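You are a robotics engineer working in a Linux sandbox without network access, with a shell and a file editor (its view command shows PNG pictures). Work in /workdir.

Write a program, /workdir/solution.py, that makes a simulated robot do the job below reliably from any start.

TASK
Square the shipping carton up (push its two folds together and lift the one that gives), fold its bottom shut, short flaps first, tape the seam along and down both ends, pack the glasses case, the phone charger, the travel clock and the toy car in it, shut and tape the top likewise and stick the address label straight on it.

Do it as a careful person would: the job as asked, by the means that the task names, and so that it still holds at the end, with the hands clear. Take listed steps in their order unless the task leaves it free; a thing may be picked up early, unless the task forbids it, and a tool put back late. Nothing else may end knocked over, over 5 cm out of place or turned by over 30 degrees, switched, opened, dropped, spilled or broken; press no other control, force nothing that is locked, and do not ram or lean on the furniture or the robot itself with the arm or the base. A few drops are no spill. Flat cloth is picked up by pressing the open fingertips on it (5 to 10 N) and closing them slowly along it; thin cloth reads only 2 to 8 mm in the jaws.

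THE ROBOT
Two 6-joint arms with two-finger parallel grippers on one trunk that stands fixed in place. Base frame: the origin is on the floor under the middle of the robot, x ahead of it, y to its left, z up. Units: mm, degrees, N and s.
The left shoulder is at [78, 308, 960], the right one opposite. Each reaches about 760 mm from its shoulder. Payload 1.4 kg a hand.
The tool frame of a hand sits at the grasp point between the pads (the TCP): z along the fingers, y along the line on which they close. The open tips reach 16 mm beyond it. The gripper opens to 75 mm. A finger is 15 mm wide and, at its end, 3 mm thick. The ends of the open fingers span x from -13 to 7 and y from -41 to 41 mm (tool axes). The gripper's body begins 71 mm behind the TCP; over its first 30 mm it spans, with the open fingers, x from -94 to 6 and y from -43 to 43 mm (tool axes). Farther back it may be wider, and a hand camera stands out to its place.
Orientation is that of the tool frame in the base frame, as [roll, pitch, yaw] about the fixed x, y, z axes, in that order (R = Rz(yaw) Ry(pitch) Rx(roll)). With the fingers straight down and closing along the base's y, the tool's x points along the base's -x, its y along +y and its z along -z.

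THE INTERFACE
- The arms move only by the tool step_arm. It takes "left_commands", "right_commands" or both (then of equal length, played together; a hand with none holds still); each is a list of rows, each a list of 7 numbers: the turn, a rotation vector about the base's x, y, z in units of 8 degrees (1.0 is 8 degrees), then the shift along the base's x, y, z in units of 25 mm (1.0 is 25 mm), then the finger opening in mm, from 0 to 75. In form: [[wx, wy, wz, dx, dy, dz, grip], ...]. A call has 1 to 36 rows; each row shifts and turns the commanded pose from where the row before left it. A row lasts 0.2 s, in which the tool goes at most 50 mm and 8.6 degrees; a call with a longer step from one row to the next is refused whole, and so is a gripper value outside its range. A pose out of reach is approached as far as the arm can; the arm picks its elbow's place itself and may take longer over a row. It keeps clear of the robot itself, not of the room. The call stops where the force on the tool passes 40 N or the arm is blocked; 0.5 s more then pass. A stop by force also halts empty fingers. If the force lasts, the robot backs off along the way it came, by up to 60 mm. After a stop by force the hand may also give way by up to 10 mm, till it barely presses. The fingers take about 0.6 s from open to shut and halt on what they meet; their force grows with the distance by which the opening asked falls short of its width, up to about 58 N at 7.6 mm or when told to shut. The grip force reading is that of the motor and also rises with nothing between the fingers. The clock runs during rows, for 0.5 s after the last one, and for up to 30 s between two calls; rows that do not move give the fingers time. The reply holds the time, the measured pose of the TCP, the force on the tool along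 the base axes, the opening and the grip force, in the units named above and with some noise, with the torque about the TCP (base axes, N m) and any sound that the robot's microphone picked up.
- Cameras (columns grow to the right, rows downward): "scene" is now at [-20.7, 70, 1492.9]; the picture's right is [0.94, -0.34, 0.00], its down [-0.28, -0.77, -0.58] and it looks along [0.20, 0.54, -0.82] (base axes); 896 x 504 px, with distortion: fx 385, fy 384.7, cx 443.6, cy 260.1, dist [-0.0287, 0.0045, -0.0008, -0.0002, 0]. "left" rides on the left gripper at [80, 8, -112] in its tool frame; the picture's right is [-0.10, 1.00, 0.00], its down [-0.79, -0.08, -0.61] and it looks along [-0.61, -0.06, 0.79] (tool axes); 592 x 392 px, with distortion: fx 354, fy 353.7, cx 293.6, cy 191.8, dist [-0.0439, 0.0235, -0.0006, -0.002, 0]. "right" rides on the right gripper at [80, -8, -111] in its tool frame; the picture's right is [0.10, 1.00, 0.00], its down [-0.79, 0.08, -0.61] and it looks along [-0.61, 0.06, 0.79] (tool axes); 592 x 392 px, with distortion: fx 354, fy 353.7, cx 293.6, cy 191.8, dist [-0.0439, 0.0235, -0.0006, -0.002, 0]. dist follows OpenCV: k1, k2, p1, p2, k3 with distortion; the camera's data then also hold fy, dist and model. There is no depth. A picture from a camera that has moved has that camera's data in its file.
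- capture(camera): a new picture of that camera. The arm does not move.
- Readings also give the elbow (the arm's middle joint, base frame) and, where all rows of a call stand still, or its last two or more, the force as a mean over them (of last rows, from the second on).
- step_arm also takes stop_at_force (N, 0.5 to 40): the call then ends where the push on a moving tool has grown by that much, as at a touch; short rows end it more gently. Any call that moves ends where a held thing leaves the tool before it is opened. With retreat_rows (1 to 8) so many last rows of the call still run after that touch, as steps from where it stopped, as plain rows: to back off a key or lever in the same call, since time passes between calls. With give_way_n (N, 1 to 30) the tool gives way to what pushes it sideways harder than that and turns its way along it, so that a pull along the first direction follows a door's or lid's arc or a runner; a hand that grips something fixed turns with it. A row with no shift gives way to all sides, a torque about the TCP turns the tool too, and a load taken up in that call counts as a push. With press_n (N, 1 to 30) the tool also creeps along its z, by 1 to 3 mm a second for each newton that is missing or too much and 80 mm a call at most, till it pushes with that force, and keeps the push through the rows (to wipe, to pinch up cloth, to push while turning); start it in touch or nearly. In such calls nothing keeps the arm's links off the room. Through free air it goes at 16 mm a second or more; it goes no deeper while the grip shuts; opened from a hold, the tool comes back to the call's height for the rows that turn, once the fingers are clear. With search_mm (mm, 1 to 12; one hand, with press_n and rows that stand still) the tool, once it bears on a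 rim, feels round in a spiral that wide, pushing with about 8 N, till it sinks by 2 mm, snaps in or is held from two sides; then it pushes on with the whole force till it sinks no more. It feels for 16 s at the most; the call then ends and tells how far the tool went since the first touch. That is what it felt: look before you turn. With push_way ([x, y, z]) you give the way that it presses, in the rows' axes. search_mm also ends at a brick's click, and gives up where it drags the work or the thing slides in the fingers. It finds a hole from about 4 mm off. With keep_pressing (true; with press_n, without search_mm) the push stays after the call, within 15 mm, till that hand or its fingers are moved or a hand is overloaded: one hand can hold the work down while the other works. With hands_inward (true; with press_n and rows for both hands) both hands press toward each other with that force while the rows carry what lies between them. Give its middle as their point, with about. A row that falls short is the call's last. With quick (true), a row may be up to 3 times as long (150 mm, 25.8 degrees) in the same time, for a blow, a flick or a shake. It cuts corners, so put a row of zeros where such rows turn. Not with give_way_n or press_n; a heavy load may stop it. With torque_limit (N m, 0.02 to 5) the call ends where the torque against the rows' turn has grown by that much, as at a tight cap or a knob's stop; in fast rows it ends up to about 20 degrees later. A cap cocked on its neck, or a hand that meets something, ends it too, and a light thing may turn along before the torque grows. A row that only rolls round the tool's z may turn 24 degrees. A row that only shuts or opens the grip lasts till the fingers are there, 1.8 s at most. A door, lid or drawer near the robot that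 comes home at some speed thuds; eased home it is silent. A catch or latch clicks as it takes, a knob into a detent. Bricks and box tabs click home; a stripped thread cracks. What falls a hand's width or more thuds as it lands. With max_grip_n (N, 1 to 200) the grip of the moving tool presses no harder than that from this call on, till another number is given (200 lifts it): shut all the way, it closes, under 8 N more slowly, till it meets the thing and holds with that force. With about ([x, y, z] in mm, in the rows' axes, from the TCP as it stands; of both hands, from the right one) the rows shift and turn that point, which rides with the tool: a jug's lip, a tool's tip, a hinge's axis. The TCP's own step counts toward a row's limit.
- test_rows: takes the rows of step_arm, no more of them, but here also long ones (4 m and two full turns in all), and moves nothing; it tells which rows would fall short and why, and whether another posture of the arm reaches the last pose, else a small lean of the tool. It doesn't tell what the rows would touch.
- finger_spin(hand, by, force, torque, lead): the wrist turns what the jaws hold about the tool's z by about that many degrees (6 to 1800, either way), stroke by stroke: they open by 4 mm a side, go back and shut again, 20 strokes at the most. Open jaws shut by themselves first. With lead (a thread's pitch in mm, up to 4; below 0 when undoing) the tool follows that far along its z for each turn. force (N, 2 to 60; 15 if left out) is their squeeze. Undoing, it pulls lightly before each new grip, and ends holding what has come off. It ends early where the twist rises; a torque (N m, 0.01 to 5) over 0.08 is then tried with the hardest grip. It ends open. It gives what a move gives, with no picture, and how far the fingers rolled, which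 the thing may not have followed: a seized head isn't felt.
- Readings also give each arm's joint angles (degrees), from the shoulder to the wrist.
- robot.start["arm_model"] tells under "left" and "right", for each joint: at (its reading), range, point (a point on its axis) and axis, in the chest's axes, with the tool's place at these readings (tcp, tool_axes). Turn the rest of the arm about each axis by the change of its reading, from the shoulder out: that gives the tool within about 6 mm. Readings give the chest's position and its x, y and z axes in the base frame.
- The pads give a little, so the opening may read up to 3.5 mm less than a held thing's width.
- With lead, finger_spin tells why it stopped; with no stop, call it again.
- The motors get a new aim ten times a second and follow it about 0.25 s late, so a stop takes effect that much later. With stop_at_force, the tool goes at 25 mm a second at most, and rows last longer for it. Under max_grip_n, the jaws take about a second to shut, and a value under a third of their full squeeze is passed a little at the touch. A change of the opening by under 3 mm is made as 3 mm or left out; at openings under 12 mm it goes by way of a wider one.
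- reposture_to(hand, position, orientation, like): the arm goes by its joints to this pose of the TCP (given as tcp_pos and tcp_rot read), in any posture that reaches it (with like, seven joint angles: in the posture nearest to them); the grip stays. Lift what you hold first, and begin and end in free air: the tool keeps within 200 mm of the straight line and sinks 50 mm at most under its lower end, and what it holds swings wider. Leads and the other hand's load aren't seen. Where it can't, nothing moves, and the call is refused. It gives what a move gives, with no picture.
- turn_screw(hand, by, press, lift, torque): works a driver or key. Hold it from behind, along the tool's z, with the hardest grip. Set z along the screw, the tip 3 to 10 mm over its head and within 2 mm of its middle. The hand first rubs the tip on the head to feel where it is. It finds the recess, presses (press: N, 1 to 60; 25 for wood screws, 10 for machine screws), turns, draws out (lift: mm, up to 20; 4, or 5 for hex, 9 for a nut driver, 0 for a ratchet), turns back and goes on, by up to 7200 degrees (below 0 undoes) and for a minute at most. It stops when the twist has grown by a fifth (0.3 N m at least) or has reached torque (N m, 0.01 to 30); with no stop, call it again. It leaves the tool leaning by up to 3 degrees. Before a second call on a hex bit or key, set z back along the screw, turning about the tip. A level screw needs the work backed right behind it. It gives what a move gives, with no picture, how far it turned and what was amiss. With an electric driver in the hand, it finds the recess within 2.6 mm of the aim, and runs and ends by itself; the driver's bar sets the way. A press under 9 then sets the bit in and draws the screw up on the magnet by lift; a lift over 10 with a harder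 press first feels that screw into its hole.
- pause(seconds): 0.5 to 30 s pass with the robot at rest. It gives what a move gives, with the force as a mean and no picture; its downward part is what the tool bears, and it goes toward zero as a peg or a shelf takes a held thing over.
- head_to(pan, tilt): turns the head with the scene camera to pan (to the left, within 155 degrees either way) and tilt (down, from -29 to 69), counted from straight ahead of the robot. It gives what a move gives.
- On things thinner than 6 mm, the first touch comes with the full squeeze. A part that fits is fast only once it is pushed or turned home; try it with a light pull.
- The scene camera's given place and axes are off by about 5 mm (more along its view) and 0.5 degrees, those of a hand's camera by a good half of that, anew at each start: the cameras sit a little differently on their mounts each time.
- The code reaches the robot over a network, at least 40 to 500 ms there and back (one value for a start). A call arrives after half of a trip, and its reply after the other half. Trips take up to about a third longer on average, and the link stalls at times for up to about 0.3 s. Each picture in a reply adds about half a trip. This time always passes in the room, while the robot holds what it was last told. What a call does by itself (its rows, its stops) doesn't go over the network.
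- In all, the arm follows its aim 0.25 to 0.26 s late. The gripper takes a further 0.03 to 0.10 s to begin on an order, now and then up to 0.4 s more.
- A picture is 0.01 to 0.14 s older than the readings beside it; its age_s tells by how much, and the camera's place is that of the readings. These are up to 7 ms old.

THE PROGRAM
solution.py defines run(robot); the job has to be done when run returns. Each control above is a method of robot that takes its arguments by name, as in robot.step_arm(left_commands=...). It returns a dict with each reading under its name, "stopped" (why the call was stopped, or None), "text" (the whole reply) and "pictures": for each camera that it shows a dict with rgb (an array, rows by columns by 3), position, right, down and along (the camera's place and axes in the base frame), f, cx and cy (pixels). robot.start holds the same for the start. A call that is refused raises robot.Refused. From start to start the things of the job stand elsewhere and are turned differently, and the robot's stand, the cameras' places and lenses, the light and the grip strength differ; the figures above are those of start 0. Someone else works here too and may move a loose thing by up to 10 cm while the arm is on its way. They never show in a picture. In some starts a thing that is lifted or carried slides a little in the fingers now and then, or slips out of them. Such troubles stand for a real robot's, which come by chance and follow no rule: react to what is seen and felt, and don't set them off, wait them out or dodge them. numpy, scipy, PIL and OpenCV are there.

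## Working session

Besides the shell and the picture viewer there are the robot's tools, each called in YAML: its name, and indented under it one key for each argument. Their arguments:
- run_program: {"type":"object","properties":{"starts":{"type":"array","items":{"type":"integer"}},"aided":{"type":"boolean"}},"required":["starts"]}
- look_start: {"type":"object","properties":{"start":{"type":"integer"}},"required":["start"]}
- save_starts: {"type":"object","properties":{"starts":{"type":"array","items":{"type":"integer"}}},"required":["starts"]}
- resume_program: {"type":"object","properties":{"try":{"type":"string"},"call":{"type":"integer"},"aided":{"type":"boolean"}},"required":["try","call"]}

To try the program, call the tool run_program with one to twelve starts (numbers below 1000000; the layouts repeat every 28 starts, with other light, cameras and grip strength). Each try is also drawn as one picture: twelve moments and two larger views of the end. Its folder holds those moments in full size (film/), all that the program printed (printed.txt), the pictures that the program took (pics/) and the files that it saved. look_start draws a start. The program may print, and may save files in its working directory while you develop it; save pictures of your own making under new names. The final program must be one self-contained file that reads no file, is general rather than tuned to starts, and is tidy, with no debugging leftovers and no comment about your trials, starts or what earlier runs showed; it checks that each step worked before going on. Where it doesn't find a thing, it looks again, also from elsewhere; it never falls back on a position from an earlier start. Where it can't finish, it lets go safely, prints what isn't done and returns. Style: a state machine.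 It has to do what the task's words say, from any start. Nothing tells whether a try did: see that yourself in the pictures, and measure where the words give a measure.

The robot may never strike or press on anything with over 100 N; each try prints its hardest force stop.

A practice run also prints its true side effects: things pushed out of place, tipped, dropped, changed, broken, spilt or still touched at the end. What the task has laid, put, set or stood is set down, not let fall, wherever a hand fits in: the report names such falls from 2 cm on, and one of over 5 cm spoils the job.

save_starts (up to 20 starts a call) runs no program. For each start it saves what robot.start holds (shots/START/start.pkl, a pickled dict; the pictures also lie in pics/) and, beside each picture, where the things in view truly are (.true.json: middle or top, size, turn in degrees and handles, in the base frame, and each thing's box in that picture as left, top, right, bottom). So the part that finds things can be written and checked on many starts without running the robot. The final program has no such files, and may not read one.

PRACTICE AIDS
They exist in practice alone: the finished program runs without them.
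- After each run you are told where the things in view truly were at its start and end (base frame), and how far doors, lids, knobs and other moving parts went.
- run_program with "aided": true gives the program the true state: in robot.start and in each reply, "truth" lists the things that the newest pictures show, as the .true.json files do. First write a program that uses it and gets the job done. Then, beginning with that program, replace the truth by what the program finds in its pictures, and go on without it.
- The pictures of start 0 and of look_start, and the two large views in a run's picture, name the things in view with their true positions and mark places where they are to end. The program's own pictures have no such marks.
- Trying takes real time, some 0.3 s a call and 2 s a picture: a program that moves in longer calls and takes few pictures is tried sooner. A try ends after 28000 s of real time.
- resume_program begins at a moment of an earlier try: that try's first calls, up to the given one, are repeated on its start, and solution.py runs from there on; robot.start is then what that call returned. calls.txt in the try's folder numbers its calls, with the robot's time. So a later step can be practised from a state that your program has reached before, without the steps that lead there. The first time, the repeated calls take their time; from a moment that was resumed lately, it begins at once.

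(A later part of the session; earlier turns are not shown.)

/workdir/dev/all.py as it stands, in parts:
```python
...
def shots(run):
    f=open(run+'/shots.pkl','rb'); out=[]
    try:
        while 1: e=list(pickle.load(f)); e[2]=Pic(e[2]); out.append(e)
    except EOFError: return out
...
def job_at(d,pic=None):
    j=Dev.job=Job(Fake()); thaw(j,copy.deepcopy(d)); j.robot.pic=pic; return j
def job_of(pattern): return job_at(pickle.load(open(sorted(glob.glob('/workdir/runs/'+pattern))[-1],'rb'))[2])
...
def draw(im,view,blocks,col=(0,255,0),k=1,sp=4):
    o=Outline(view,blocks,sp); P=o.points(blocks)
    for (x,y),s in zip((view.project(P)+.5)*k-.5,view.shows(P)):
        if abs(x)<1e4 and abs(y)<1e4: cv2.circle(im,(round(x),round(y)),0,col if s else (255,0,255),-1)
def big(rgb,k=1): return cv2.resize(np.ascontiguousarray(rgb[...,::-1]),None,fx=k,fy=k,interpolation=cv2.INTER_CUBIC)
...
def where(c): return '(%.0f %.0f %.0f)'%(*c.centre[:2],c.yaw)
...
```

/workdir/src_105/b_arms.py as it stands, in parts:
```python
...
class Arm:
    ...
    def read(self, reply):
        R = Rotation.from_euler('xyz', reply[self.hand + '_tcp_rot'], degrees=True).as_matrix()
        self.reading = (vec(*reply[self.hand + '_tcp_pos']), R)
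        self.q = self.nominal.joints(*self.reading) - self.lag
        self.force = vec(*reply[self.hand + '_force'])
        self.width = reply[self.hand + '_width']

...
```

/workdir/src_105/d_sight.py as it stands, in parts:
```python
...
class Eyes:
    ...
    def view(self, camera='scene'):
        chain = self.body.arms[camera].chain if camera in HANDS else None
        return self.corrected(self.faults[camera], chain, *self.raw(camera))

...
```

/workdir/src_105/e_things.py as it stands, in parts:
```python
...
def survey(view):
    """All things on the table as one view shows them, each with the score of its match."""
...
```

```bash
cd /workdir && cat src/g_job.py
```

```text
# ---------------------------------------------------------------- the job

PATIENCE = 6                                     # setbacks in a row, after which the job is given up


class Job:
    """The state machine. Each state looks, acts, checks what came of it and returns the next state."""

    def __init__(self, robot):
        self.robot = robot
        self.body = Body(robot)
        self.eyes = Eyes(robot, self.body)
        self.things = {}                         # what is on the table, by name
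        self.intended = None                     # the carton as the step under way is to leave it
        self.gun_home = None                     # where the tape gun belongs
        self.fallen = set()                      # what has slipped from a hand and lies where it fell
        self.strips = self.bad_strips = 0        # of tape; a seam takes two
        self.packed = []
        self.label_hold = None                   # the label as it lay, and the hand's stance on it
        self.gun_back = self.labelled = self.smoothed = False
        self.setbacks = self.in_a_row = 0

    def run(self):
        state = self.next_state()
        while state and self.in_a_row < PATIENCE and self.setbacks < 5 * PATIENCE:
            state = self.go_through(state)
        if state:
            self.give_up()

    def go_through(self, state):
        self.body.start_afresh()
        try:
            state()
        except (Setback, self.robot.Refused) as setback:
            print(f'{state.__name__}: {setback}')
            self.in_a_row, self.setbacks = self.in_a_row + 1, self.setbacks + 1
            return self.recover
        if state != self.recover:
            self.in_a_row = 0
        return self.next_state()

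    @property
    def least_room(self):
        """What the hands make do with; less when a step has failed before."""
        return max(0, SCANT - 3 * self.in_a_row)

    @property
    def restless(self):
        """Whether a step has failed so often that it is better tried at another spot."""
        return self.in_a_row in (2, 4)

    def next_state(self):
        """The first step that is not done yet."""
        if not self.things:
            return self.look_round
        carton = self.things['carton']
        due = ((self.calibrate, not self.eyes.calibrated),
               (self.square_up, carton.lying and carton.corner < 45),
               (self.tip_over, carton.lying or (self.strips == 2 and not any(carton.lower))),
               (self.pack, self.strips == 2 and len(self.packed) < len(GOODS)),
               (self.fold_short_flaps, min(carton.upper[::2]) < 50),
               (self.fold_long_flaps, min(carton.upper[1::2]) < 33),
               (self.tape, self.strips < 4),
               (self.tidy_gun, not self.gun_back),
               (self.take_label, not self.label_hold),
               (self.stick_label, not self.labelled),
               (self.smooth_label, not self.smoothed))
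        return next((state for state, is_due in due if is_due), None)

    def not_done(self):
        carton = self.things.get('carton')
        steps = (('squaring the carton up', not carton or carton.corner < 45),
                 ('shutting and taping its bottom', self.strips < 2),
                 *((f'packing the {name}', name not in self.packed) for name in GOODS),
                 ('shutting and taping its top', self.strips < 4),
                 ('putting the tape gun back', self.strips and not self.gun_back),
                 ('sticking the label on', not self.smoothed))
        return [step for step, is_open in steps if is_open]

    def obstacles(self, *spared):
        return sum((thing.bulk for name, thing in self.things.items() if name not in spared), TRUNK)

    def room(self, ways, *spared):
        return least(plan(self.body, self.obstacles('carton', *spared), ways))

    def plan(self, ways, *spared):
        chosen = plan(self.body, self.obstacles('carton', *spared), ways)
        if least(chosen) < self.least_room:
            raise Setback('the hands have no room')
        return chosen

    def gaps_round(self, carton, places):
        """At each place (x, y, yaw), how far the carton keeps from other things and its middle part from the edge."""
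        table, obstacles = self.things['table'], self.obstacles('carton') + self.gun_home.bulk
        outline = np.unique((replace(carton, centre=NONE, yaw=0).blocks.balls(45) / 5).round() * 5, axis=0)
        for place in places:
            balls = carried(outline, on_table(place), rot(Z, place[2]))
            yield min(obstacles.gaps(balls).min(), inside_edge(table, 0.55 * on_table(place) + 0.45 * balls[:, :3]))

    def best_spot(self, carton, steps, *spared):
        """Where the carton leaves the hands most room for the first of some steps.

        If possible, that holds when it stands a little askew, and for the other steps too.
        """
        obstacles, rng, rated = self.obstacles('carton', *spared), np.random.default_rng(self.setbacks), []
        wishes = [(steps[0], 4), (steps[0], -4), *((ways_at, 0) for ways_at in steps[1:])]

        def merit(ways_at, place, enough):
            return rough_merit(self.body, obstacles, ways_at(carton.at(place)), enough)

        def cost(place):
            way = norm((place - carton.place) / (60, 60, 25))
            return way + 3 * bool(way) + 20 * self.restless * max(0, 1 - way)

        def rate(places, count):
            free = itertools.islice(((gap, place) for gap, place in zip(self.gaps_round(carton, places), places)
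                                     if gap > SCANT or (place == carton.place).all()), count)
            hopes = [(merit(steps[0], place, np.clip(gap + 6, ENOUGH, 20)) - cost(place), place) for gap, place in free]
            for value, place in sorted(hopes, key=lambda hope: -hope[0]):
                for ways_at, turn in wishes:
                    hopeless = len(rated) > 2 and value < rated[0][0]
                    value -= 0.3 * (28 if hopeless else min(28, 16 - merit(ways_at, place + Z * turn, 16)))
                rated.append((value, place))
                rated.sort(key=lambda spot: -spot[0])

        rate([carton.place, *rng.uniform((340, -200, -140), (620, 280, 10), (5000, 3))], 90)
        for spread in (40, 25, 15, 8):
            centres = rng.choice([place for _, place in rated[:spread // 8]], 200)
            rate(rng.normal(centres, (spread, spread, spread / 3)), 14)
        return carton.at(rated[0][1])

    def approach(self, **aims):
        for hand, aim in aims.items():
            self.body.arms[hand].grip = aim.grip
        self.body.travel(self.obstacles(), **aims)
        self.body.settle(*aims, tolerance=2)

    def make_sure_of(self, name, camera='scene'):
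        if has_moved(self.eyes.view(camera), self.things[name]):
            raise Setback(f'the {name} has been moved')

    def put_back(self, hand):
        """Set what a hand holds down where it belongs."""
        arm = self.body.arms[hand]
        above, grasp = arm.load.way_back
        self.approach(**{hand: above.by(grip=0)})
        self.body.go(step=6, **{hand: grasp.by(grip=0)})
        self.things[arm.load.thing.name] = arm.load.thing
        self.fallen.discard(arm.load.thing.name)
        arm.let_go()
        self.body.go(step=10, **{hand: [grasp.by(grip=0)] * 3 + [grasp, above]})

    def begin(self, ways):
        """Plan a step and bring the hands to its beginning; tell the rest of their paths."""
        paths = {hand: choice.aims for hand, choice in self.plan(ways).items()}
        self.approach(**{hand: path[0] for hand, path in paths.items()})
        return {hand: path[1:] for hand, path in paths.items()}

    def perform(self, ways, intended, lead=None):
        """Do something to the carton, and see what has become of it."""
        paths = self.begin(ways)
        self.make_sure_of('carton')
        self.intended = intended
        (lead or partial(self.body.go, step=8, turn=4))(**paths)
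        return self.find_carton()

    def find_carton(self):
        """Look at the carton: where it is meant to be and where it was, ever more widely, at last from a hand."""
        guesses = [guess for guess in (self.intended, self.things['carton']) if guess]
        obstacles = self.obstacles('carton') + guesses[0].blocks
        for camera in ('scene', 'left'):
            lookouts = self.viewpoints(camera, guesses[0].frame[0], (400, 500), 45)[:1] if camera in HANDS else ()
            self.body.travel(obstacles, **self.parked() | {camera: self.body.left.posture(q) for q in lookouts})
            view, fits = self.eyes.view(camera), []
            for radius, turn, enough in ((36, 12, 0.7), (110, 42, 0.55), (200, 90, 0.5)):
                fits += [match_carton(view, guess, radius, turn) for guess in guesses]
                carton, share = max(fits, key=lambda fit: evidence(view, cardboard(view), fit[0].blocks))
                if share > enough:
                    self.things['carton'], self.intended = carton, None
                    return carton
        raise Setback('the carton is not to be seen')

    def parked(self, *hands):
        return {hand: self.body.arms[hand].posture(PARKED) for hand in hands or HANDS}

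    def look_closely(self, name, hand):
        """Look at a thing from just above it; if it is not there, look round it, and then from farther off."""
        enough = 0.57 if name == 'gun' else 0.45
        for _ in range(4):
            thing = self.things[name]
            self.begin(peering(hand, thing.middle, self.things['carton'], along=thing.yaw if name == 'gun' else None))
            view = self.eyes.view(hand)
            score, self.things[name] = search(view, thing, [thing.centre], 21, thing.yaw + np.arange(-30, 31, 6), 3)
            if score > enough - 0.03 * self.in_a_row and not has_moved(view, self.things[name]):
                return view
            score, self.things[name] = search(view, thing, [thing.centre], 110, range(0, 360, 10), 5)
            if score > enough - 0.12 and self.things[name].way_to(thing) < 20:
                return view
            if score < enough + 0.05:
                self.park()
                self.things[name] = search(self.eyes.view(), thing, [thing.centre], 130, range(0, 360, 8), 4)[1]
        raise Setback(f'the {name} is not to be seen')

    def shift_carton(self, goal):
        """Take the carton to a goal, or to a place from which that is easier; tell by how much it stayed behind."""
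        carton, rng = self.things['carton'], np.random.default_rng(self.setbacks)

        def is_free(begin, end):
            gaps = list(self.gaps_round(carton, np.linspace(begin, end, 9)))
            return min(gaps) >= min(gaps[0] - 2, SCANT)

        def way_left(place):
            return norm((goal.place - place) * (1, 1, 3)) + 300 * (not is_free(place, goal.place))

        shares = rng.uniform(0, 1, (150, 1))
        places = goal.place + shares * (carton.place - goal.place + rng.normal(0, (60, 60, 10), (150, 3)))
        places = [place for place in (goal.place, *places)
                  if abs(place[2] - carton.yaw) <= 100 and is_free(carton.place, place)]
        for means, place in itertools.product((means_of_moving, towing), sorted(places, key=way_left)[::3]):
            stop = (carton if means is towing else goal).at(place)
            ways = means(carton, stop)
            if ways and self.room(ways) >= self.least_room:
                return stop.place - self.perform(ways, stop).place
        raise Setback('the hands cannot shift the carton')

    def make_room(self, steps, *spared):
        """Shift the carton, if need be, to where the hands have room for the next steps; tell where it is then."""
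        def room(spot):
            return self.room(steps[0](spot), *spared)

        carton = self.things['carton']
        if room(carton) < ENOUGH or self.restless:
            goal, behind = self.best_spot(carton, steps, *spared), NONE
            wanted = np.clip(room(goal) - 3, SCANT, ENOUGH - 1)
            for shifts in range(5):
                if (room(carton) >= wanted and shifts >= self.restless) or carton.way_to(goal) < 3:
                    break
                behind = self.shift_carton(goal.at(goal.place + np.clip(behind, (-5, -5, -2), (5, 5, 2))))
                carton = self.things['carton']
        return carton

    def park(self, *hands):
        self.body.travel(self.obstacles(), **self.parked(*hands))

    def viewpoints(self, hand, target, distances, tilt):
        """Free postures in which a hand's camera looks at a point."""
        arm, rng, postures = self.body.arms[hand], np.random.default_rng(0), []
        for _ in range(500):
            R = rot(heading(rng.uniform(0, 360)), rng.uniform(0, tilt)) @ axes(-Z, heading(rng.uniform(0, 360)))
            R = R @ axes(CLEAR_SIGHT, X).T
            postures.append(arm.joints(Aim(target, R, CAMERA_AT + CLEAR_SIGHT * rng.uniform(*distances))))
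        postures = np.array(postures)
        free = self.body.clearance(self.obstacles(), **{hand: postures}).min(axis=1) > 40
        return postures[free & (joint_room(postures) > 8)]

    def look_round(self):
        """Find all things; turn the head to either side for those that do not show clearly."""
        pan, found = self.robot.start['head pan, tilt'][0], {}
        self.park()
        for aside, tilt in ((0, 52), (-25, 45), (25, 45), (0, 64)):
            self.robot.head_to(pan=pan + aside, tilt=tilt)
            for name, match in survey(self.eyes.view()).items():
                if name not in found or found[name][0] < min(match[0], CONVINCING[name]):
                    found[name] = match
            if all(score >= CONVINCING[name] for name, (score, _) in found.items()):
                break
        self.robot.head_to(pan=pan, tilt=52)
        if found['carton'][0] < CONVINCING['carton']:
            raise Setback('the flat carton is not to be seen')
        self.things = {name: thing for name, (_, thing) in found.items()}

    def find_label(self, carton):
        """The label on the carton's top."""
        view = self.eyes.view()
        score, label = scan(view, whiteness(view), label_on(carton, 0, 0), 80, carton.yaw + np.arange(45, 136, 2), 3)
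        return label if score > 0.6 else None

    def calibrate(self):
        carton, shots = self.things['carton'], [('scene', self.eyes.raw('scene'))]
        for hand in HANDS:
            postures, chosen = self.viewpoints(hand, carton.centre, (250, 370), 45), []
            for _ in range(10):
                unlike = [norm((postures - q) * (1, 1, 1, 1, 1.5, 0.6)) for q in chosen or [postures.mean(axis=0)]]
                chosen.append(postures[np.min(unlike, axis=0).argmax()])
            for q in sorted(chosen, key=lambda q: q[5]):
                self.body.travel(self.obstacles(), **{hand: self.body.arms[hand].posture(q)})
                shots.append((hand, self.eyes.raw(hand)))
            self.park(hand)
        self.make_sure_of('carton')
< truncated lines 290-298 >
...ial(squaring, table=self.things['table'], obstacles=self.obstacles('carton'))
        carton, body = self.make_room([ways_at, lambda spot: tipping(spot.opened(75))]), self.body
        (aside, lean, twist), stance = (choice.numbers for choice in self.plan(ways_at(carton)).values())
        u, v, _ = carton.R.T

        def hold_down(first_depth, depth, *attitude):
            body.reach(left=pin(carton, first_depth, aside, *attitude).by(level), step=8, tolerance=0.9)
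            over = pin(carton, depth, aside, *attitude).by(level)
            on = over.by(v * 3 - Z * 3)
            body.go(left=[over, on, on.by(push=v - Z * 2), on.by(push=PIN + v * 2)], step=4)

        def swing(corners, force):
            sliding_in = [aim.by(push=Z * -2) for aim in (beside, at_fold) if corners[0] == 0]
            body.go(step=7, right=sliding_in + [on_fold(carton, corner, force, *stance) for corner in corners])
            if sliding_in and body.right.lack() < -14:
                raise Setback('the finger has slipped off the fold')

        before, at_fold = pin(carton, -14, aside), on_fold(carton, 0, 0, *stance)
        beside = at_fold.by(u * 16)
        self.approach(left=before.by(Z * 25), right=beside.by(Z * 25))
        self.make_sure_of('carton')
        level = body.feel('left', -Z, before.by(-Z * BOARD)) + Z * 3.3
        body.go(left=before.by(level + Z * 10), right=beside.by(Z * 6), step=8)
        body.settle('right', tolerance=2)
        if carton.corner < 5:
            hold_down(-14, 5)
            swing((0, 5, 15, 22), 4)
            swing((12, 5, 0), 1)
            body.go(right=beside)
            body.go(left=body.left.aim.by(Z * 5 - v * 5, push=NONE))
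        hold_down(0, lean / 4 + 2, lean, twist)
        self.intended = carton.opened(78)
        swing((0, 5, 15, 35), 4)
        swing(range(45, 151, 15), 2.5)
        body.go(step=6, right=[on_fold(carton, corner, 0, *stance).by(u * (150 - corner) * 0.4)
                               for corner in range(150, 70, -15)])
        body.go(step=8, left=[body.left.aim.by(Z * 8, push=NONE), pin(carton, -10, aside, lean, twist).by(Z * 30)])
        if self.find_carton().corner < 45:
            raise Setback('the carton has fallen flat again')

    def tip_over(self):
        carton = self.make_room([tipping, lambda spot: (folding_short if spot.lying else tipping)(spot.tipped())])
        if self.perform(tipping(carton), replace(carton, corner=90).tipped()).lying == carton.lying:
            raise Setback('the carton has not turned over')

    def fold_short_flaps(self):
        carton = self.things['carton']
        if abs(carton.corner - 90) > 3:
            self.shift_carton(self.best_spot(replace(carton, corner=90), [truing, folding_short, folding_short]))
        carton = self.make_room([folding_short, lambda spot: folding_long(with_flaps(spot, short=89)), taping])
        if abs(carton.corner - 90) > 3 + self.in_a_row / 2:
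            raise Setback('the carton is out of square')
        carton = self.perform(folding_short(carton), with_flaps(replace(carton, corner=90), short=89), self.body.insist)
        if min(carton.upper[::2]) < 50:
            raise Setback('a short flap still stands up')

    def fold_long_flaps(self):
        carton = self.make_room([folding_long, taping])
        carton = self.perform(folding_long(carton), with_flaps(carton, short=90, long=46), self.body.insist)
        if min(carton.upper[1::2]) < 33:
            raise Setback('a long flap still stands up')

    def handy_place(self):
        """The place nearest to the gun's own from which the left hand can fetch it."""
        def margins(gun):
            return vec(obstacles.gaps(gun.bulk.balls()).min(), inside_edge(self.things['table'], gun.centre[None]))

        home, carton, obstacles = self.gun_home, self.things['carton'], self.obstacles('gun')
        wanted = np.minimum(margins(home), (SCANT, 40))
        changes = np.random.default_rng(0).normal(0, (1, 1, 0.5), (300, 3)) * np.linspace(0, 80, 300)[:, None]
        for spot in sorted((home.at(home.place + change) for change in changes), key=home.way_to):
            if (margins(spot) >= wanted).all() and self.room(fetching(spot, carton), 'gun') >= ENOUGH:
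                return spot
        raise Setback('the tape gun is out of reach')

    def slide_gun(self, goal):
        (hand, choice), = self.plan(sliding(self.things['gun'], goal, self.things['carton']), 'gun').items()
        self.approach(**{hand: choice.aims[0]})
        self.make_sure_of('gun')
        self.body.go(step=6, turn=3, **{hand: choice.aims[1:]})
        self.things['gun'] = goal
        self.look_closely('gun', 'left')

    def look_at_gun(self):
        """Where the gun lies. If someone has given it another place, it belongs there from now on."""
        believed = self.things['gun']
        self.look_closely('gun', 'left')
        if 'gun' not in self.fallen and norm(self.things['gun'].centre - believed.centre) > 40:
            self.gun_home = self.things['gun']
        return self.things['gun']

    def take_gun(self):
        """Pick the tape gun up; tell how its handle sits in the jaws."""
        body, carton, gun, rest = self.body, self.things['carton'], self.look_at_gun(), self.handy_place()
        if self.room(fetching(gun, carton), 'gun') < self.least_room:
            self.slide_gun(rest)
        above, grasp = self.plan(fetching(self.things['gun'], carton), 'gun')['left'].aims
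        way_back = self.plan(fetching(rest, carton), 'gun')['left'].aims
        self.approach(left=above)
        self.make_sure_of('gun')
        body.reach(left=grasp, step=12)
        body.set_grip(left=0)
        if not 15 < body.left.width < 30:
            raise Setback('the hand has missed the tape gun')
        seat = handle_end(self.eyes.view('left'))
        if not 2 < seat < 11:
            raise Setback('the tape gun sits badly in the hand')
        del self.things['gun']
        body.left.take_up(replace(GUN, thing=rest, way_back=way_back))
        body.go(left=above.by(grip=0), step=8)
        return seat

    def tape(self):
        carton, body = self.make_room([taping]), self.body
        seat = self.take_gun()
        self.make_sure_of('carton')
        self.begin(taping(carton))
        view = self.eyes.view('left')
        if not -3 < handle_end(view) - seat < 5:
            raise Setback('the tape gun has slid in the fingers')
        offset = seam_offset(view, body.left.here(), carton) + (0, 6, -6)[self.bad_strips % 3]
        gun, holder = (choice.aims for choice in self.plan(taping(carton, offset)).values())
        self.intended = with_flaps(carton, short=90, long=90)
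        body.go(right=holder[1:5], step=6)
        body.reach(left=gun[5], step=8)
        body.go(left=gun[6:13], step=6, turn=3)
        body.settle('left', tolerance=3)
        wall = body.feel('left', carton.R[:, 0], gun[13])
        body.go(left=[aim.by(wall) for aim in gun[13:]], right=holder[13:], step=6, turn=3)
        self.park('right')
        self.put_back('left')
        self.check_tape(carton.upper)
        self.strips += 1
        if self.strips % 2:
            self.things['carton'] = self.things['carton'].end_for_end()

    def check_tape(self, flaps_before):
        """See that the tape runs along the seam, as far as it should by now, and down the near end."""
        carton, view = with_flaps(self.find_carton(), short=90, long=90), self.eyes.view()
        along, across, _ = carton.R.T
        on_top = tape_shows(view, on_seam(carton, np.arange(-100, 101 * (self.strips % 2), 10)[:, None], 0), across)
        self.things['carton'] = carton if on_top.mean() > 0.4 else replace(carton, upper=flaps_before)
        end = on_seam(carton, -LENGTH / 2 - BOARD, np.arange(-45, -9, 5)[:, None])
        if dot(unit(end[0] - view.p), along) < 0.2:
            self.begin(peering('left', end[-1], self.things['carton'], along))
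            view = self.eyes.view('left')
        if not on_top.all() or tape_shows(view, end, across).mean() < 0.8:
            self.bad_strips += 1
            raise Setback('the tape has not stuck all the way')

    def tidy_gun(self):
        if self.look_at_gun().way_to(self.gun_home) > 30:
            self.slide_gun(self.gun_home)
        if self.things['gun'].way_to(self.gun_home) > 35:
            raise Setback('the tape gun is not in its place')
        self.gun_back = True

    def pack(self):
        body = self.body
        waiting = [name for name in GOODS if name not in self.packed]
        name = waiting[0]

        def ways_at(spot, k=0):
            others = sum((self.things[other].bulk for other in waiting[k + 1:]), self.things['tray'].bulk)
            return packing(spot, self.things[waiting[k]], others, self.packed + waiting[:k])

        def check_hold():
            if abs(body.right.width - GOODS[name].width) > 9:
                raise Setback(f'the {name} is not in the hand')

        view = self.look_closely(name, 'right')
        if name == 'charger':
            either_way = (self.things[name].moved(NONE, turn) for turn in (0, 180))
            self.things[name] = max(either_way, key=partial(prong_lines, view))
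        carton = self.make_room([partial(ways_at, k=k) for k in range(len(waiting))], 'tray', *waiting)
        hover, pick, place, within, above = self.plan(ways_at(carton), 'tray', *waiting)['right'].aims
        self.approach(right=hover)
        self.make_sure_of(name, 'right')
        body.reach(right=[pick.by(pick.R[:, 2] * -30), pick], step=12)
        body.set_grip(GENTLE, right=0)
        check_hold()
        good = self.things.pop(name)
        body.right.take_up(Load(0.7, place.at, pick.holding(good.bulk), good, (hover, pick)))
        body.go(right=[pick.by(Z * 30, grip=0), hover.by(grip=0)], step=10)
        check_hold()
        self.approach(right=above.by(grip=0))
        self.make_sure_of('carton')
        body.go(right=within.by(grip=0), step=10)
        for shift, lack in ((0, 11), (8, 11), (-8, 11), (0, 36 if good.toppled or self.in_a_row else 16)):
            down = place.by(carton.R[:, 0] * shift, grip=0)
            body.reach(right=down.by(Z * 42), step=10, tolerance=3)
            body.go(right=down.by(push=Z * -1.5), step=6, rest=2)
            check_hold()
            if body.right.lack() < lack:
                break
        else:
            raise Setback('the hand does not get down into the carton')
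        body.right.let_go()
        self.packed.append(name)
        body.set_grip(right=body.right.width + 11)
        body.go(right=[within.by(grip=None), above.by(grip=None)], step=14)
        self.find_carton()

    def take_label(self):
        body, label = self.body, self.things['label']
        if dot(self.things['feeder'].centre - label.centre, label.R[:, 1]) < 0:
            self.things['label'] = label = label.moved(NONE, 180)
        self.things['feeder'] = feeder_under(label)
        carton = self.make_room([partial(labelling, label=label)], 'label')
        self.park('left')
        self.look_closely('label', 'right')
        seen = self.things['label']
        self.things['label'] = label = replace(seen, yaw=label.yaw + wrap(seen.yaw - label.yaw, 180))
        self.things['feeder'] = feeder_under(label)
        choice = self.plan(labelling(carton, label), 'label')['right']
        before, hold, lifted, above, *_ = choice.aims
        self.approach(right=before)
        body.reach(right=hold, step=8)
        for back in (4, 8, 12):
            body.set_grip(right=0)
            if body.right.width < 2:
                break
            body.reach(right=[body.right.aim.by(grip=hold.grip), hold.by(label.R[:, 1] * -back)], step=4)
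        else:
            raise Setback('the fingers close on the feeder')
        body.go(right=lifted, step=4)
        body.right.load = Load(balls=hold.holding(label.blocks))
        self.label_hold = label, choice.numbers
        self.approach(right=above)
        view = self.eyes.view()
        if scan(view, whiteness(view), label, 15, [label.yaw], 3)[0] > 0.62:
            body.right.load, self.label_hold = Load(), None
            raise Setback('the label is still on the feeder')

    def stick_label(self):
        body, carton = self.body, self.things['carton']
        chosen = self.plan(labelling(carton, *self.label_hold), 'label')
        (*_, above, laid, away), (waiting, *_, press) = chosen['right'].aims, chosen['left'].aims
        self.approach(right=above)
        self.make_sure_of('carton')
        body.reach(right=above.by(Z * -25), step=6, tolerance=2)
        body.go(right=laid, step=5)
        body.right.load = Load()
        self.approach(left=waiting)
        body.go(left=[press.by(Z * 6, push=NONE), press], step=8)
        self.labelled = True
        body.go(right=[laid.by(grip=away.grip), away], step=4)
        body.go(left=waiting)

    def smooth_label(self):
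        label = self.find_label(self.find_carton())
        if not label:
            self.label_hold, self.labelled = None, False
            raise Setback('the label is not on the carton')
        carton = self.perform(smoothing(label), None)
        label = self.find_label(carton)
        if not label or abs(wrap(label.yaw - carton.yaw, 90)) > 8:
            raise Setback('the label does not lie straight on the carton')
        self.smoothed = True

    def note_fall(self, arm):
        """What has slipped from a hand lies about under it."""
        carton, (_, grasp) = self.things['carton'], arm.load.way_back
        thing = arm.load.thing.moved((arm.here().tcp - grasp.tcp) * (1, 1, 0))
        if thing.name in GOODS and (abs((thing.centre - carton.centre) @ carton.R) < (LENGTH / 2, WIDTH / 2, 1)).all():
            print(f'The {thing.name} has slipped into the carton.')
            self.packed.append(thing.name)
        else:
            self.things[thing.name] = thing
            self.fallen.add(thing.name)
        arm.let_go()

    def recover(self):
        """Get the hands free and clear, and see how things stand."""
        for hand, arm in self.body.arms.items():
            if arm.load.thing:
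                self.body.move(rest=3, **{hand: arm.here()})
            if arm.load.thing and arm.width < 8:
                self.note_fall(arm)
            if not len(arm.load.balls):
                self.body.move(**{hand: arm.here().by(grip=min(75, arm.width + 25))})
        self.body.back_off(self.obstacles())
        for hand, arm in self.body.arms.items():
            if arm.load.thing:
                self.park(OTHER[hand])
                self.put_back(hand)
        if self.things:
            self.find_carton()

    def give_up(self):
        with suppress(Setback, self.robot.Refused):
            self.recover()
        for hand, arm in self.body.arms.items():
            if len(arm.load.balls):
                self.body.set_down(hand)
        self.body.back_off(self.obstacles())
        print('Not done:', ', '.join(self.not_done()))
```

```bash
cd /workdir && cat src/e_things.py
```

```text
# ---------------------------------------------------------------- the things

LENGTH, WIDTH, BOARD, FLAP, SLOT = 220.0, 150.0, 3.7, 76.0, 6.0
LONG_HINGE, SHORT_HINGE = 50.7, 46.8             # from the middle of the walls
LEAFLET_LEAN = 33.0
TAPE_ROLL = Blocks(*(upright((35, 8, 29), (108, 21.5, 50), yaw) for yaw in np.arange(0, 180, 22.5)))

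SHAPES = {
    'table': Blocks(upright((0, 0, -1), (1200, 820, 2))),
    'leaflet': Blocks((rot(X, -LEAFLET_LEAN) @ Z * 148.5, rot(X, -LEAFLET_LEAN), (210, 1, 148.5))),
    'tray': Blocks(upright((0, 0, 13), (240, 200, 2))),
    'feeder': Blocks(upright((0, 10, 37), (120, 100, 74))),
    'label': Blocks(upright((0, 0, 74.5), (76, 114, 1))),
    'gun': Blocks(upright((-90, -17, 29), (125, 20, 30))) + TAPE_ROLL,
    'case': rounded((0, 0, 22), vec(145, 54, 36), 9),
    'charger': Blocks(upright((0, 0, 31), (30, 42, 2))),
    'clock': rounded((0, 0, 32), vec(56, 28, 56), 5),
    'toppled clock': rounded((0, 0, 18), vec(56, 56, 28), 5),
    'car': Blocks(upright((0, 0, 22), (30, 75, 15)), upright((0, 7, 35), (26, 38, 12))),
}
# What is in the arms' way, where that is more; nothing is known of the room on either side of the table.
BULK = {
    'table': Blocks(upright((-700, -200, 0), (200, 1600, 2000)), upright((700, -200, 0), (200, 1600, 2000))),
    'tray': Blocks(upright((0, 0, 7), (240, 200, 14))),
    'feeder': Blocks(upright((0, 0, 37), (120, 118, 74))),
    'gun': SHAPES['gun'] + Blocks(upright((115, -30, 29), (82, 70, 58)), upright((35, -5, 29), (130, 90, 58))),
    'charger': Blocks(upright((0, 0, 18), (30, 42, 28))),
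    'car': Blocks(upright((0, 0, 23), (40, 76, 38))),
}
CUES = {'carton': brownness, 'table': colour, 'leaflet': whiteness, 'tray': colour, 'feeder': darkness,
        'label': whiteness, 'gun': brownness, 'case': leather, 'charger': whiteness, 'clock': tealness, 'car': redness}
# The scores from which a match in a view of the whole table is beyond doubt.
CONVINCING = dict.fromkeys(CUES, 0.52) | {'clock': 0.42, 'leaflet': 0.48, 'charger': 0.72, 'label': 0.7}


@dataclass
class Thing:
    """A rigid thing on the table."""
    name: str
    centre: np.ndarray
    yaw: float = 0.0
    toppled: bool = field(default=False, kw_only=True)

    @cached_property
    def R(self):
        return rot(Z, self.yaw)

    @property
    def shape(self):
        return 'toppled ' * self.toppled + self.name

    @property
    def stances(self):
        """The ways in which the thing may have come to rest."""
        stances = (replace(self, toppled=toppled) for toppled in (False, True))
        return [stance for stance in stances if not stance.toppled or stance.shape in SHAPES]

    @property
    def blocks(self):
        return SHAPES[self.shape].placed(self.centre, self.R)

    @property
    def bulk(self):
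        return BULK[self.name].placed(self.centre, self.R) if self.name in BULK else self.blocks

    @property
    def middle(self):
        outline = self.blocks.balls(10)[:, :3]
        return (outline.min(axis=0) + outline.max(axis=0)) / 2

    @property
    def place(self):
        return vec(*self.centre[:2], self.yaw)

    def at(self, place):
        return replace(self, centre=on_table(place), yaw=place[2])

    def point(self, *local):
        return self.centre + self.R @ local

    def way_to(self, other):
        """How far it is to another place, where a degree counts as two millimetres."""
        return math.hypot(norm(other.centre - self.centre), 2 * wrap(other.yaw - self.yaw))

    def moved(self, shift, turn=0.0):
        return replace(self, centre=self.centre + shift, yaw=self.yaw + turn)


@dataclass
class Flap:
    """The hinge of a flap: its middle, the ways along it, into the carton and up the open flap, and its length."""
    hinge: np.ndarray
    along: np.ndarray
    inward: np.ndarray
    up: np.ndarray
    length: float

    def radial(self, angle):
        return self.up * cos(angle) + self.inward * sin(angle)

    def normal(self, angle):
        """The way that the flap's outer face looks."""
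        return self.radial(angle - 90)

    def point(self, angle, radius, off=0.0, along=0.0):
        return self.hinge + self.radial(angle) * radius + self.normal(angle) * off + self.along * along

    def block(self, angle):
        return (self.point(angle, FLAP / 2), np.transpose([self.along, self.normal(angle), self.radial(angle)]),
                (self.length / 2, BOARD / 2, FLAP / 2))


@dataclass
class Carton(Thing):
    """The carton. Its centre is the spot of the table under its middle, and its x runs along its length.

    Its walls make the angle corner with each other. Its sides count from the end at +x to the left;
    upper and lower hold their flaps' angles. A lying carton's upper flaps point to its -y.
    """
    lying: bool = True
    corner: float = 2.0
    upper: tuple = (0, 0, 0, 0)
    lower: tuple = (0, 0, 0, 0)

    @cached_property
    def frame(self):
        """The middle of the walls, and axes with z toward the upper flaps."""
        if self.lying:
            return self.centre + Z * (BOARD + WIDTH / 2 * sin(self.corner)), self.R @ rot(X, 90)
        return self.centre + Z * (LONG_HINGE + (BOARD / 2 if any(self.lower) else FLAP)), self.R

    def flap(self, side, end=1):
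        middle, R = self.frame
        length, width = R[:, 0] * LENGTH, R @ heading(self.corner) * WIDTH
        out, along = ((length, width), (width, -length), (-length, -width), (-width, length))[side]
        inward, up = cross(R[:, 2], unit(along)), R[:, 2] * end
        hinge = middle + out / 2 - inward * BOARD / 2 + up * (LONG_HINGE if side % 2 else SHORT_HINGE)
        return Flap(hinge, unit(along), inward, up, norm(along) - SLOT)

    @cached_property
    def blocks(self):
        blocks = []
        for side in range(4):
            upper, lower = self.flap(side), self.flap(side, -1)
            blocks += [upper.block(self.upper[side]), lower.block(self.lower[side]),
                       ((upper.hinge + lower.hinge) / 2, np.transpose([upper.along, upper.inward, upper.up]),
                        ((upper.length + SLOT) / 2, BOARD / 2, norm(upper.hinge - lower.hinge) / 2))]
        return Blocks(*blocks)

    @property
    def slack(self):
        """Whether the walls are up, but free to swing out of square."""
        return self.corner > 10 and not any(self.lower) and max(self.upper) < 60

    def with_flap(self, side, angle):
        return replace(self, upper=(*self.upper[:side], angle, *self.upper[side + 1:]))

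    def opened(self, corner):
        """The lying carton with its walls swung up, and its lowest wall where it was."""
        return replace(self, corner=corner).moved(self.R[:, 0] * WIDTH / 2 * (cos(corner) - cos(self.corner)))

    def end_for_end(self):
        """The same standing carton, with its sides counted from the other end."""
        upper, lower = (angles[2:] + angles[:2] for angles in (self.upper, self.lower))
        return replace(self, yaw=self.yaw + (180 if self.yaw < -50 else -180), upper=upper, lower=lower)

    def tipped(self):
        """The carton after a quarter turn that takes its top to its +y."""
        if self.lying:
            return replace(self, lying=False)
        upper, lower = (tuple(angles[side] for side in (0, 3, 2, 1)) for angles in (self.lower, self.upper))
        return replace(self, lying=True, upper=upper, lower=lower, corner=180 - self.corner)

    def on_way(self, goal, share, lift):
        """The carton in the hands, part of the way to a goal; to one a quarter turn on, it rolls over an edge."""
        middle = self.frame[0] + (goal.frame[0] - self.frame[0]) * share
        turn = rot(Z, (goal.yaw - self.yaw) * share)
        held = replace(self, corner=self.corner + (goal.corner - self.corner) * share)
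        if goal.lying != self.lying:
            first, last = self.frame[0] - self.centre, goal.frame[0] - goal.centre
            edge, last_edge = self.centre + self.R[:, 1] * last[2], goal.centre - goal.R[:, 1] * first[2]
            turn = turn @ rot(self.R[:, 0], -90 * share)
            middle = edge + (last_edge - edge) * min(1, 2 * share) + turn @ (self.frame[0] - edge)
        held.frame = (middle + Z * lift, turn @ self.frame[1])
        return held


def on_table(point):
    return vec(point[0], point[1], TABLE_TOP)


def inside_edge(table, points):
    """How far some points all stay inside the table's front edge."""
    return SHAPES['table'].half[0, 1] + dot(points - table.centre, table.R[:, 1]).min()


def refine(view, thing, cue, reaches=(5, 3, 2), covers=Blocks()):
    """A thing's exact place, from a near guess, and the share of its outline that shows there."""
    def placed(changes):
        return thing.moved(vec(*changes[:2], 0), changes[2])

    spacing = max(3.0, thing.blocks.half.max() / 30)
    changes, shares = fit_edges(lambda changes: [(view, placed(changes).blocks)], [cue], vec(15, 15, 8),
                                reaches, spacing, covers)
    return placed(changes), shares[0]


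def search(view, thing, seeds, radius, yaws, stride=5.0):
    """The best match of a thing near any of the seeds, with its score."""
    cue = CUES[thing.name](view)
    score, found = max((scan(view, cue, replace(stance, centre=on_table(seed)), radius, yaws, stride)
                        for seed in seeds for stance in thing.stances), key=lambda match: match[0])
    return score, refine(view, found, cue, (stride + 1, 3, 2))[0]


def has_moved(view, thing):
    """Whether a thing shows clearly better somewhere else than at its place."""
    cue, turns = (cardboard(view), vec(0)) if thing.name == 'carton' else (CUES[thing.name](view), vec(0, 180))
    here = scan(view, cue, thing, 6, thing.yaw + turns, 6, in_sight=0.3)[0]
    elsewhere = scan(view, cue, thing, 108, thing.yaw + turns, 6)[0]
    return elsewhere - here > np.clip(0.47 - here, 0.13, 0.25)


def match_carton(view, guess, radius, turn):
    """The carton's place and shape near a guess, and the share of its outline that shows there."""
    cue = cardboard(view)
    sprung = [10 < angle < 89.5 for angle in guess.upper]

    def fitted(carton, flaps, reaches):
        def changed(by):
            shaped = replace(carton, corner=carton.corner + by[3], upper=tuple(carton.upper + by[4:8]))
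            return shaped.moved(vec(*by[:2], 0), by[2])

        def model(by):
            bent = changed(by)
            frame, bent = bent.frame, replace(bent, lower=tuple(carton.lower + by[8:]))
            bent.frame = frame
            return [(view, bent.blocks)]

        on_flaps = not carton.lying and not any(carton.lower)
        spread = vec(15, 15, 8, 10 * carton.slack, *flaps * vec(*sprung), *[flaps * on_flaps] * 4) + 0.001
        changes, shares = fit_edges(model, [cue], spread, reaches)
        return changed(changes), shares[0]

    def likelihood(carton):
        return evidence(view, cue, carton.blocks) - abs(np.subtract(carton.upper, guess.upper)).sum() / 8

    corners = [corner for corner in range(18, 125, 14) if abs(corner - guess.corner) < 2.5 * turn]
    yaws = guess.yaw + np.arange(-turn, turn + 1, 6)
    matches = sorted((scan(view, cue, replace(guess, corner=corner), radius, yaws, 9)
                      for corner in (corners if guess.slack else [guess.corner])), key=lambda match: -match[0])
    carton = max((fitted(match, 0, (8, 5, 3)) for _, match in matches[:3]), key=lambda fit: fit[1])[0]
    for side in (3, 1, 0, 2):
        if sprung[side]:
            angles = range(-6, 90 if side % 2 else 110, 4)
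            carton = max((carton.with_flap(side, angle) for angle in angles), key=likelihood)
    return fitted(carton, 3, (4, 3, 2))


def survey(view):
    """All things on the table as one view shows them, each with the score of its match."""
    found = {}

    def find(thing, seeds, radius, yaws, stride):
        found[thing.name] = search(view, thing, seeds, radius, yaws, stride)
        return found[thing.name][1]

    carton = find(Carton('carton', NONE), blobs(view, brownness(view), 750, 300), 48, range(0, 180, 4), 8)
    find(Thing('gun', NONE), blobs(view, redness(view), 790, 110, 3), 56, range(0, 360, 8), 8)
    clock = find(Thing('clock', NONE), blobs(view, tealness(view), 780, 50, 3), 15, range(0, 180, 8), 3)
    case = find(Thing('case', NONE), [clock.centre], 160, range(0, 180, 6), 5)
    find(Thing('car', NONE), [clock.centre], 160, range(0, 180, 8), 4)
    tray = find(Thing('tray', NONE), [(clock.centre + case.centre) / 2], 45, range(0, 180, 2), 3)
    find(Thing('charger', NONE), [tray.centre], 110, range(0, 180, 10), 4)
    print_closed = cv2.morphologyEx(whiteness(view), cv2.MORPH_CLOSE, np.ones((5, 5)))
    label = find(Thing('label', NONE), blobs(view, print_closed, 815, 80, 12), 20, range(0, 180, 5), 4)
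    find(Thing('feeder', NONE), [label.centre], 36, [label.yaw, label.yaw - 180], 4)
    leaflet = find(Thing('leaflet', NONE), [carton.centre + X * 200], 320, range(-150, -30, 3), 8)
    find(Thing('table', NONE), [leaflet.centre], 120, leaflet.yaw + np.arange(-15, 15), 6)
    found['carton'] = found['carton'][0], min((carton, carton.moved(NONE, -180)), key=lambda c: slot_light(view, c))
    return found


def slot_light(view, carton):
    """How light a view is where a flat carton has its two dark slots."""
    slots = [carton.flap(1, end).point(0, radius, BOARD / 2, LENGTH / 2 + aside)
             for end in (1, -1) for radius in range(10, 70, 5) for aside in range(-6, 7)]
    return sample(whiteness(view), view.project(np.array(slots))).reshape(-1, 13).min(axis=1).mean()


def tape_shows(view, points, across):
    """At which points the tape's deeper colour shows to both sides, against the card farther out."""
    patches = points[:, None] + across * vec(-44, -38, 38, 44, -13, -9, -5, 5, 9, 13)[:, None]
    card, one, other = (np.median(tints, axis=1)
                        for tints in np.hsplit(sample(brownness(view), view.project(patches))[..., 0], (4, 7)))
    return np.minimum(one, other) - card > 0.35


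def handle_end(view):
    """How far the gun's handle stands up in the jaws, in degrees, by where the hand's camera shows its corner."""
    crimson = cv2.GaussianBlur(view.light @ vec(1, -2, 1), (0, 0), 3) > 0.5
    _, parts, sizes, _ = cv2.connectedComponentsWithStats(crimson.astype(np.uint8))
    if sizes[1:, cv2.CC_STAT_AREA].max(initial=0) < 4000:
        raise Setback('the tape gun is not in the hand')
    rows, columns = np.nonzero(parts == 1 + sizes[1:, cv2.CC_STAT_AREA].argmax())
    return rows[np.argsort(2 * columns - rows)[:200]].mean() / (0.059 * view.K[1, 1])


def prong_lines(view, charger):
    """How clearly fine lines show where a charger has its prongs."""
    patch = np.array([[charger.point(x, y, 18) for x in range(-10, 11)] for y in range(26, 36, 2)])
    return abs(np.diff(sample(view.light, view.project(patch))[..., 1].mean(axis=0), 2)).mean()
```

```bash
cd /workdir && cat dev/all.py && ls runs/105_start91 runs/105_start91/pics | head -60
```

```text
# the program's sources in one namespace
import glob,sys,pickle,json,time
open('/tmp/prog.py','w').write('\n\n'.join(open(f).read() for f in sorted(glob.glob('/workdir/src/*.py')))+'\nSTOP=FILM=[];RESUME=None;TRUTH=0\n'+open('/workdir/dev/hooks.py').read())
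exec(compile(open('/tmp/prog.py').read(),'/tmp/prog.py','exec')); Dev.log=sys.stdout
class Pic(dict):
    def __getitem__(s,k): v=dict.__getitem__(s,k); return cv2.imdecode(v,1) if k=='rgb' and v.ndim<3 else v
def shots(run):
    f=open(run+'/shots.pkl','rb'); out=[]
    try:
        while 1: e=list(pickle.load(f)); e[2]=Pic(e[2]); out.append(e)
    except EOFError: return out
class Fake:
    class Refused(Exception): pass
    start=pickle.load(open('/workdir/shots/27/start.pkl','rb'))
    def capture(s,camera): return {'pictures':{camera:s.pic}}
def job_at(d,pic=None):
    j=Dev.job=Job(Fake()); thaw(j,copy.deepcopy(d)); j.robot.pic=pic; return j
def job_of(pattern): return job_at(pickle.load(open(sorted(glob.glob('/workdir/runs/'+pattern))[-1],'rb'))[2])
np.set_printoptions(precision=1,suppress=True,linewidth=200)
def draw(im,view,blocks,col=(0,255,0),k=1,sp=4):
    o=Outline(view,blocks,sp); P=o.points(blocks)
    for (x,y),s in zip((view.project(P)+.5)*k-.5,view.shows(P)):
        if abs(x)<1e4 and abs(y)<1e4: cv2.circle(im,(round(x),round(y)),0,col if s else (255,0,255),-1)
def big(rgb,k=1): return cv2.resize(np.ascontiguousarray(rgb[...,::-1]),None,fx=k,fy=k,interpolation=cv2.INTER_CUBIC)
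def tile(ims,cols,out='/tmp/m.png'):
    ims=list(ims)
    while len(ims)%cols: ims.append(ims[0]*0)
    cv2.imwrite(out,np.vstack([np.hstack(ims[i:i+cols]) for i in range(0,len(ims),cols)]))
TRUE={'tray':'lost property tray','feeder':'label feeder','label':'address label','gun':'red tape gun','case':'glasses case','charger':'phone charger','clock':'travel clock','car':'toy car'}

def layouts(pat='05[12]_*'):
    for run in sorted(glob.glob('/workdir/runs/'+pat),key=lambda r:int(r.split('start')[1])):
        s=int(run.split('start')[1]); f='/workdir/runs/layout%02d.pkl'%s
        if not os.path.exists(f):
            S=shots(run); j=job_at(S[-1][3]); T={t['name']:t for e in S[::-1] for t in e[4]}
            for n,t in TRUE.items():
                if t in T: j.things[n]=Thing(n,on_table(T[t]['centre']),T[t]['yaw'])
            pickle.dump({n:(t.centre,t.yaw) for n,t in j.things.items()},open(f,'wb'))
    for f in sorted(glob.glob('/workdir/runs/layout*.pkl')):
        j=Dev.job=Job(Fake()); j.things={n:(Carton if n=='carton' else Thing)(n,*t) for n,t in pickle.load(open(f,'rb')).items()}
        for a in j.body.arms.values(): a.q=PARKED.copy(); a.forget()
        yield int(f[-6:-4]),j
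def brief(ch): return ' '.join('%s %.0f/%.0f %s'%(h[0],c.room,c.merit,c.numbers.round().astype(int)) for h,c in ch.items())
def where(c): return '(%.0f %.0f %.0f)'%(*c.centre[:2],c.yaw)
def why(j,ch,ob):
    out=[]
    for h,c in ch.items():
        arm=j.body.arms[h]; L=[]
        for k,a in enumerate(c.aims):
            q=arm.joints(a); b=arm.balls(q,a.grip,c.ways.load)
            for n,v in (('lo',(q-Q_LOW)*(3,3,.9,3,3,3)),('hi',(Q_HIGH-q)*3),('near',a.near.gaps(b[:len(LEEWAY)])+LEEWAY),('tab',TABLE.gaps(b[:len(LEEWAY)])+LEEWAY),('ob',ob.gaps(b)+5*(b[:,3]<18)))+((('arm',gaps_between(b,ch[OTHER[h]].balls[k])-6),) if len(ch)>1 else ()):
                L.append((v.min(),n,v.argmin(),k))
        L.sort(); seen=[]
        for v,n,i,k in L:
            if n not in [s[1] for s in seen] and v<25 and len(seen)<3: seen.append((v,n,i,k))
        out.append('%s%s '%(h[0],c.numbers.round().astype(int))+' '.join('%.0f:%s%d@%d'%s for s in seen))
    return ' | '.join(out)
def mock_at(n,state): return job_at(pickle.load(open('/tmp/mock_%d_%s.pkl'%(n,state),'rb')))
def topview(j,*extra,k=.4,arms=None):
    im=np.full((int(1100*k),int(1500*k),3),255,np.uint8); P=lambda p:(int((750-p[1])*k),int((1000-p[0])*k))
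    def box(B,col):
        for b in B.balls(6): cv2.circle(im,P(b),0,col,-1)
    box(TRUNK,(0,0,0))
    for n,t in j.things.items(): box(t.blocks if n=='table' else t.bulk,(0,100,200) if n=='carton' else (120,120,120))
    for c in extra: box(c.blocks,(0,170,0))
    for B in arms or []:
        for b in B: cv2.circle(im,P(b),max(1,int(b[3]*k)),(255,0,0),1)
    return im
runs/105_start91:
calls.txt
film
film.png
log.txt
pics
printed.txt
s0000_look_round.pkl
s0006_calibrate.pkl
shots.pkl
solution.py

runs/105_start91/pics:
000_left.json
000_left.png
000_right.json
000_right.png
000_scene.json
000_scene.png
006_scene.json
006_scene.png
009_scene.json
009_scene.png
013_left.json
013_left.png
015_left.json
015_left.png
017_left.json
017_left.png
020_left.json
020_left.png
022_left.json
022_left.png
025_left.json
025_left.png
027_left.json
027_left.png
029_left.json
029_left.png
032_left.json
032_left.png
034_left.json
034_left.png
```

```bash
cd /workdir && cat > /tmp/t1.py <<'E'
exec(open('/workdir/dev/all.py').read())
S=shots('runs/105_start91')
j=job_of('105_start91/s0006*')
for n,t in j.things.items(): print(n,where(t))
for t in S[0][4]: print(t['name'],np.round(t['centre']),t.get('yaw'))
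e=S[0]; v=job_at(e[3],e[2]).eyes.view('scene')
f=survey(v); print({n:round(s,2) for n,(s,t) in f.items()})
im=big(e[2]['rgb'],1.5)
for n,t in j.things.items(): draw(im,v,t.blocks,k=1.5)
cv2.imwrite('/tmp/m.png',im)
E
python3 /tmp/t1.py
```

```text
carton (514 155 -79)
gun (517 485 345)
clock (601 -165 115)
case (500 -173 102)
car (585 -87 102)
tray (549 -169 100)
charger (613 -237 94)
label (728 -204 114)
feeder (765 -188 115)
leaflet (776 125 -78)
table (754 162 -85)
shipping carton [499. 232. 742.] -80.0
glasses case [ 507. -178.  762.] 102.0Traceback (most recent call last):
  File "/tmp/t1.py", line 5, in <module>
    for t in S[0][4]: print(t['name'],np.round(t['centre']),t.get('yaw'))
                                               ~^^^^^^^^^^
KeyError: 'centre'
```

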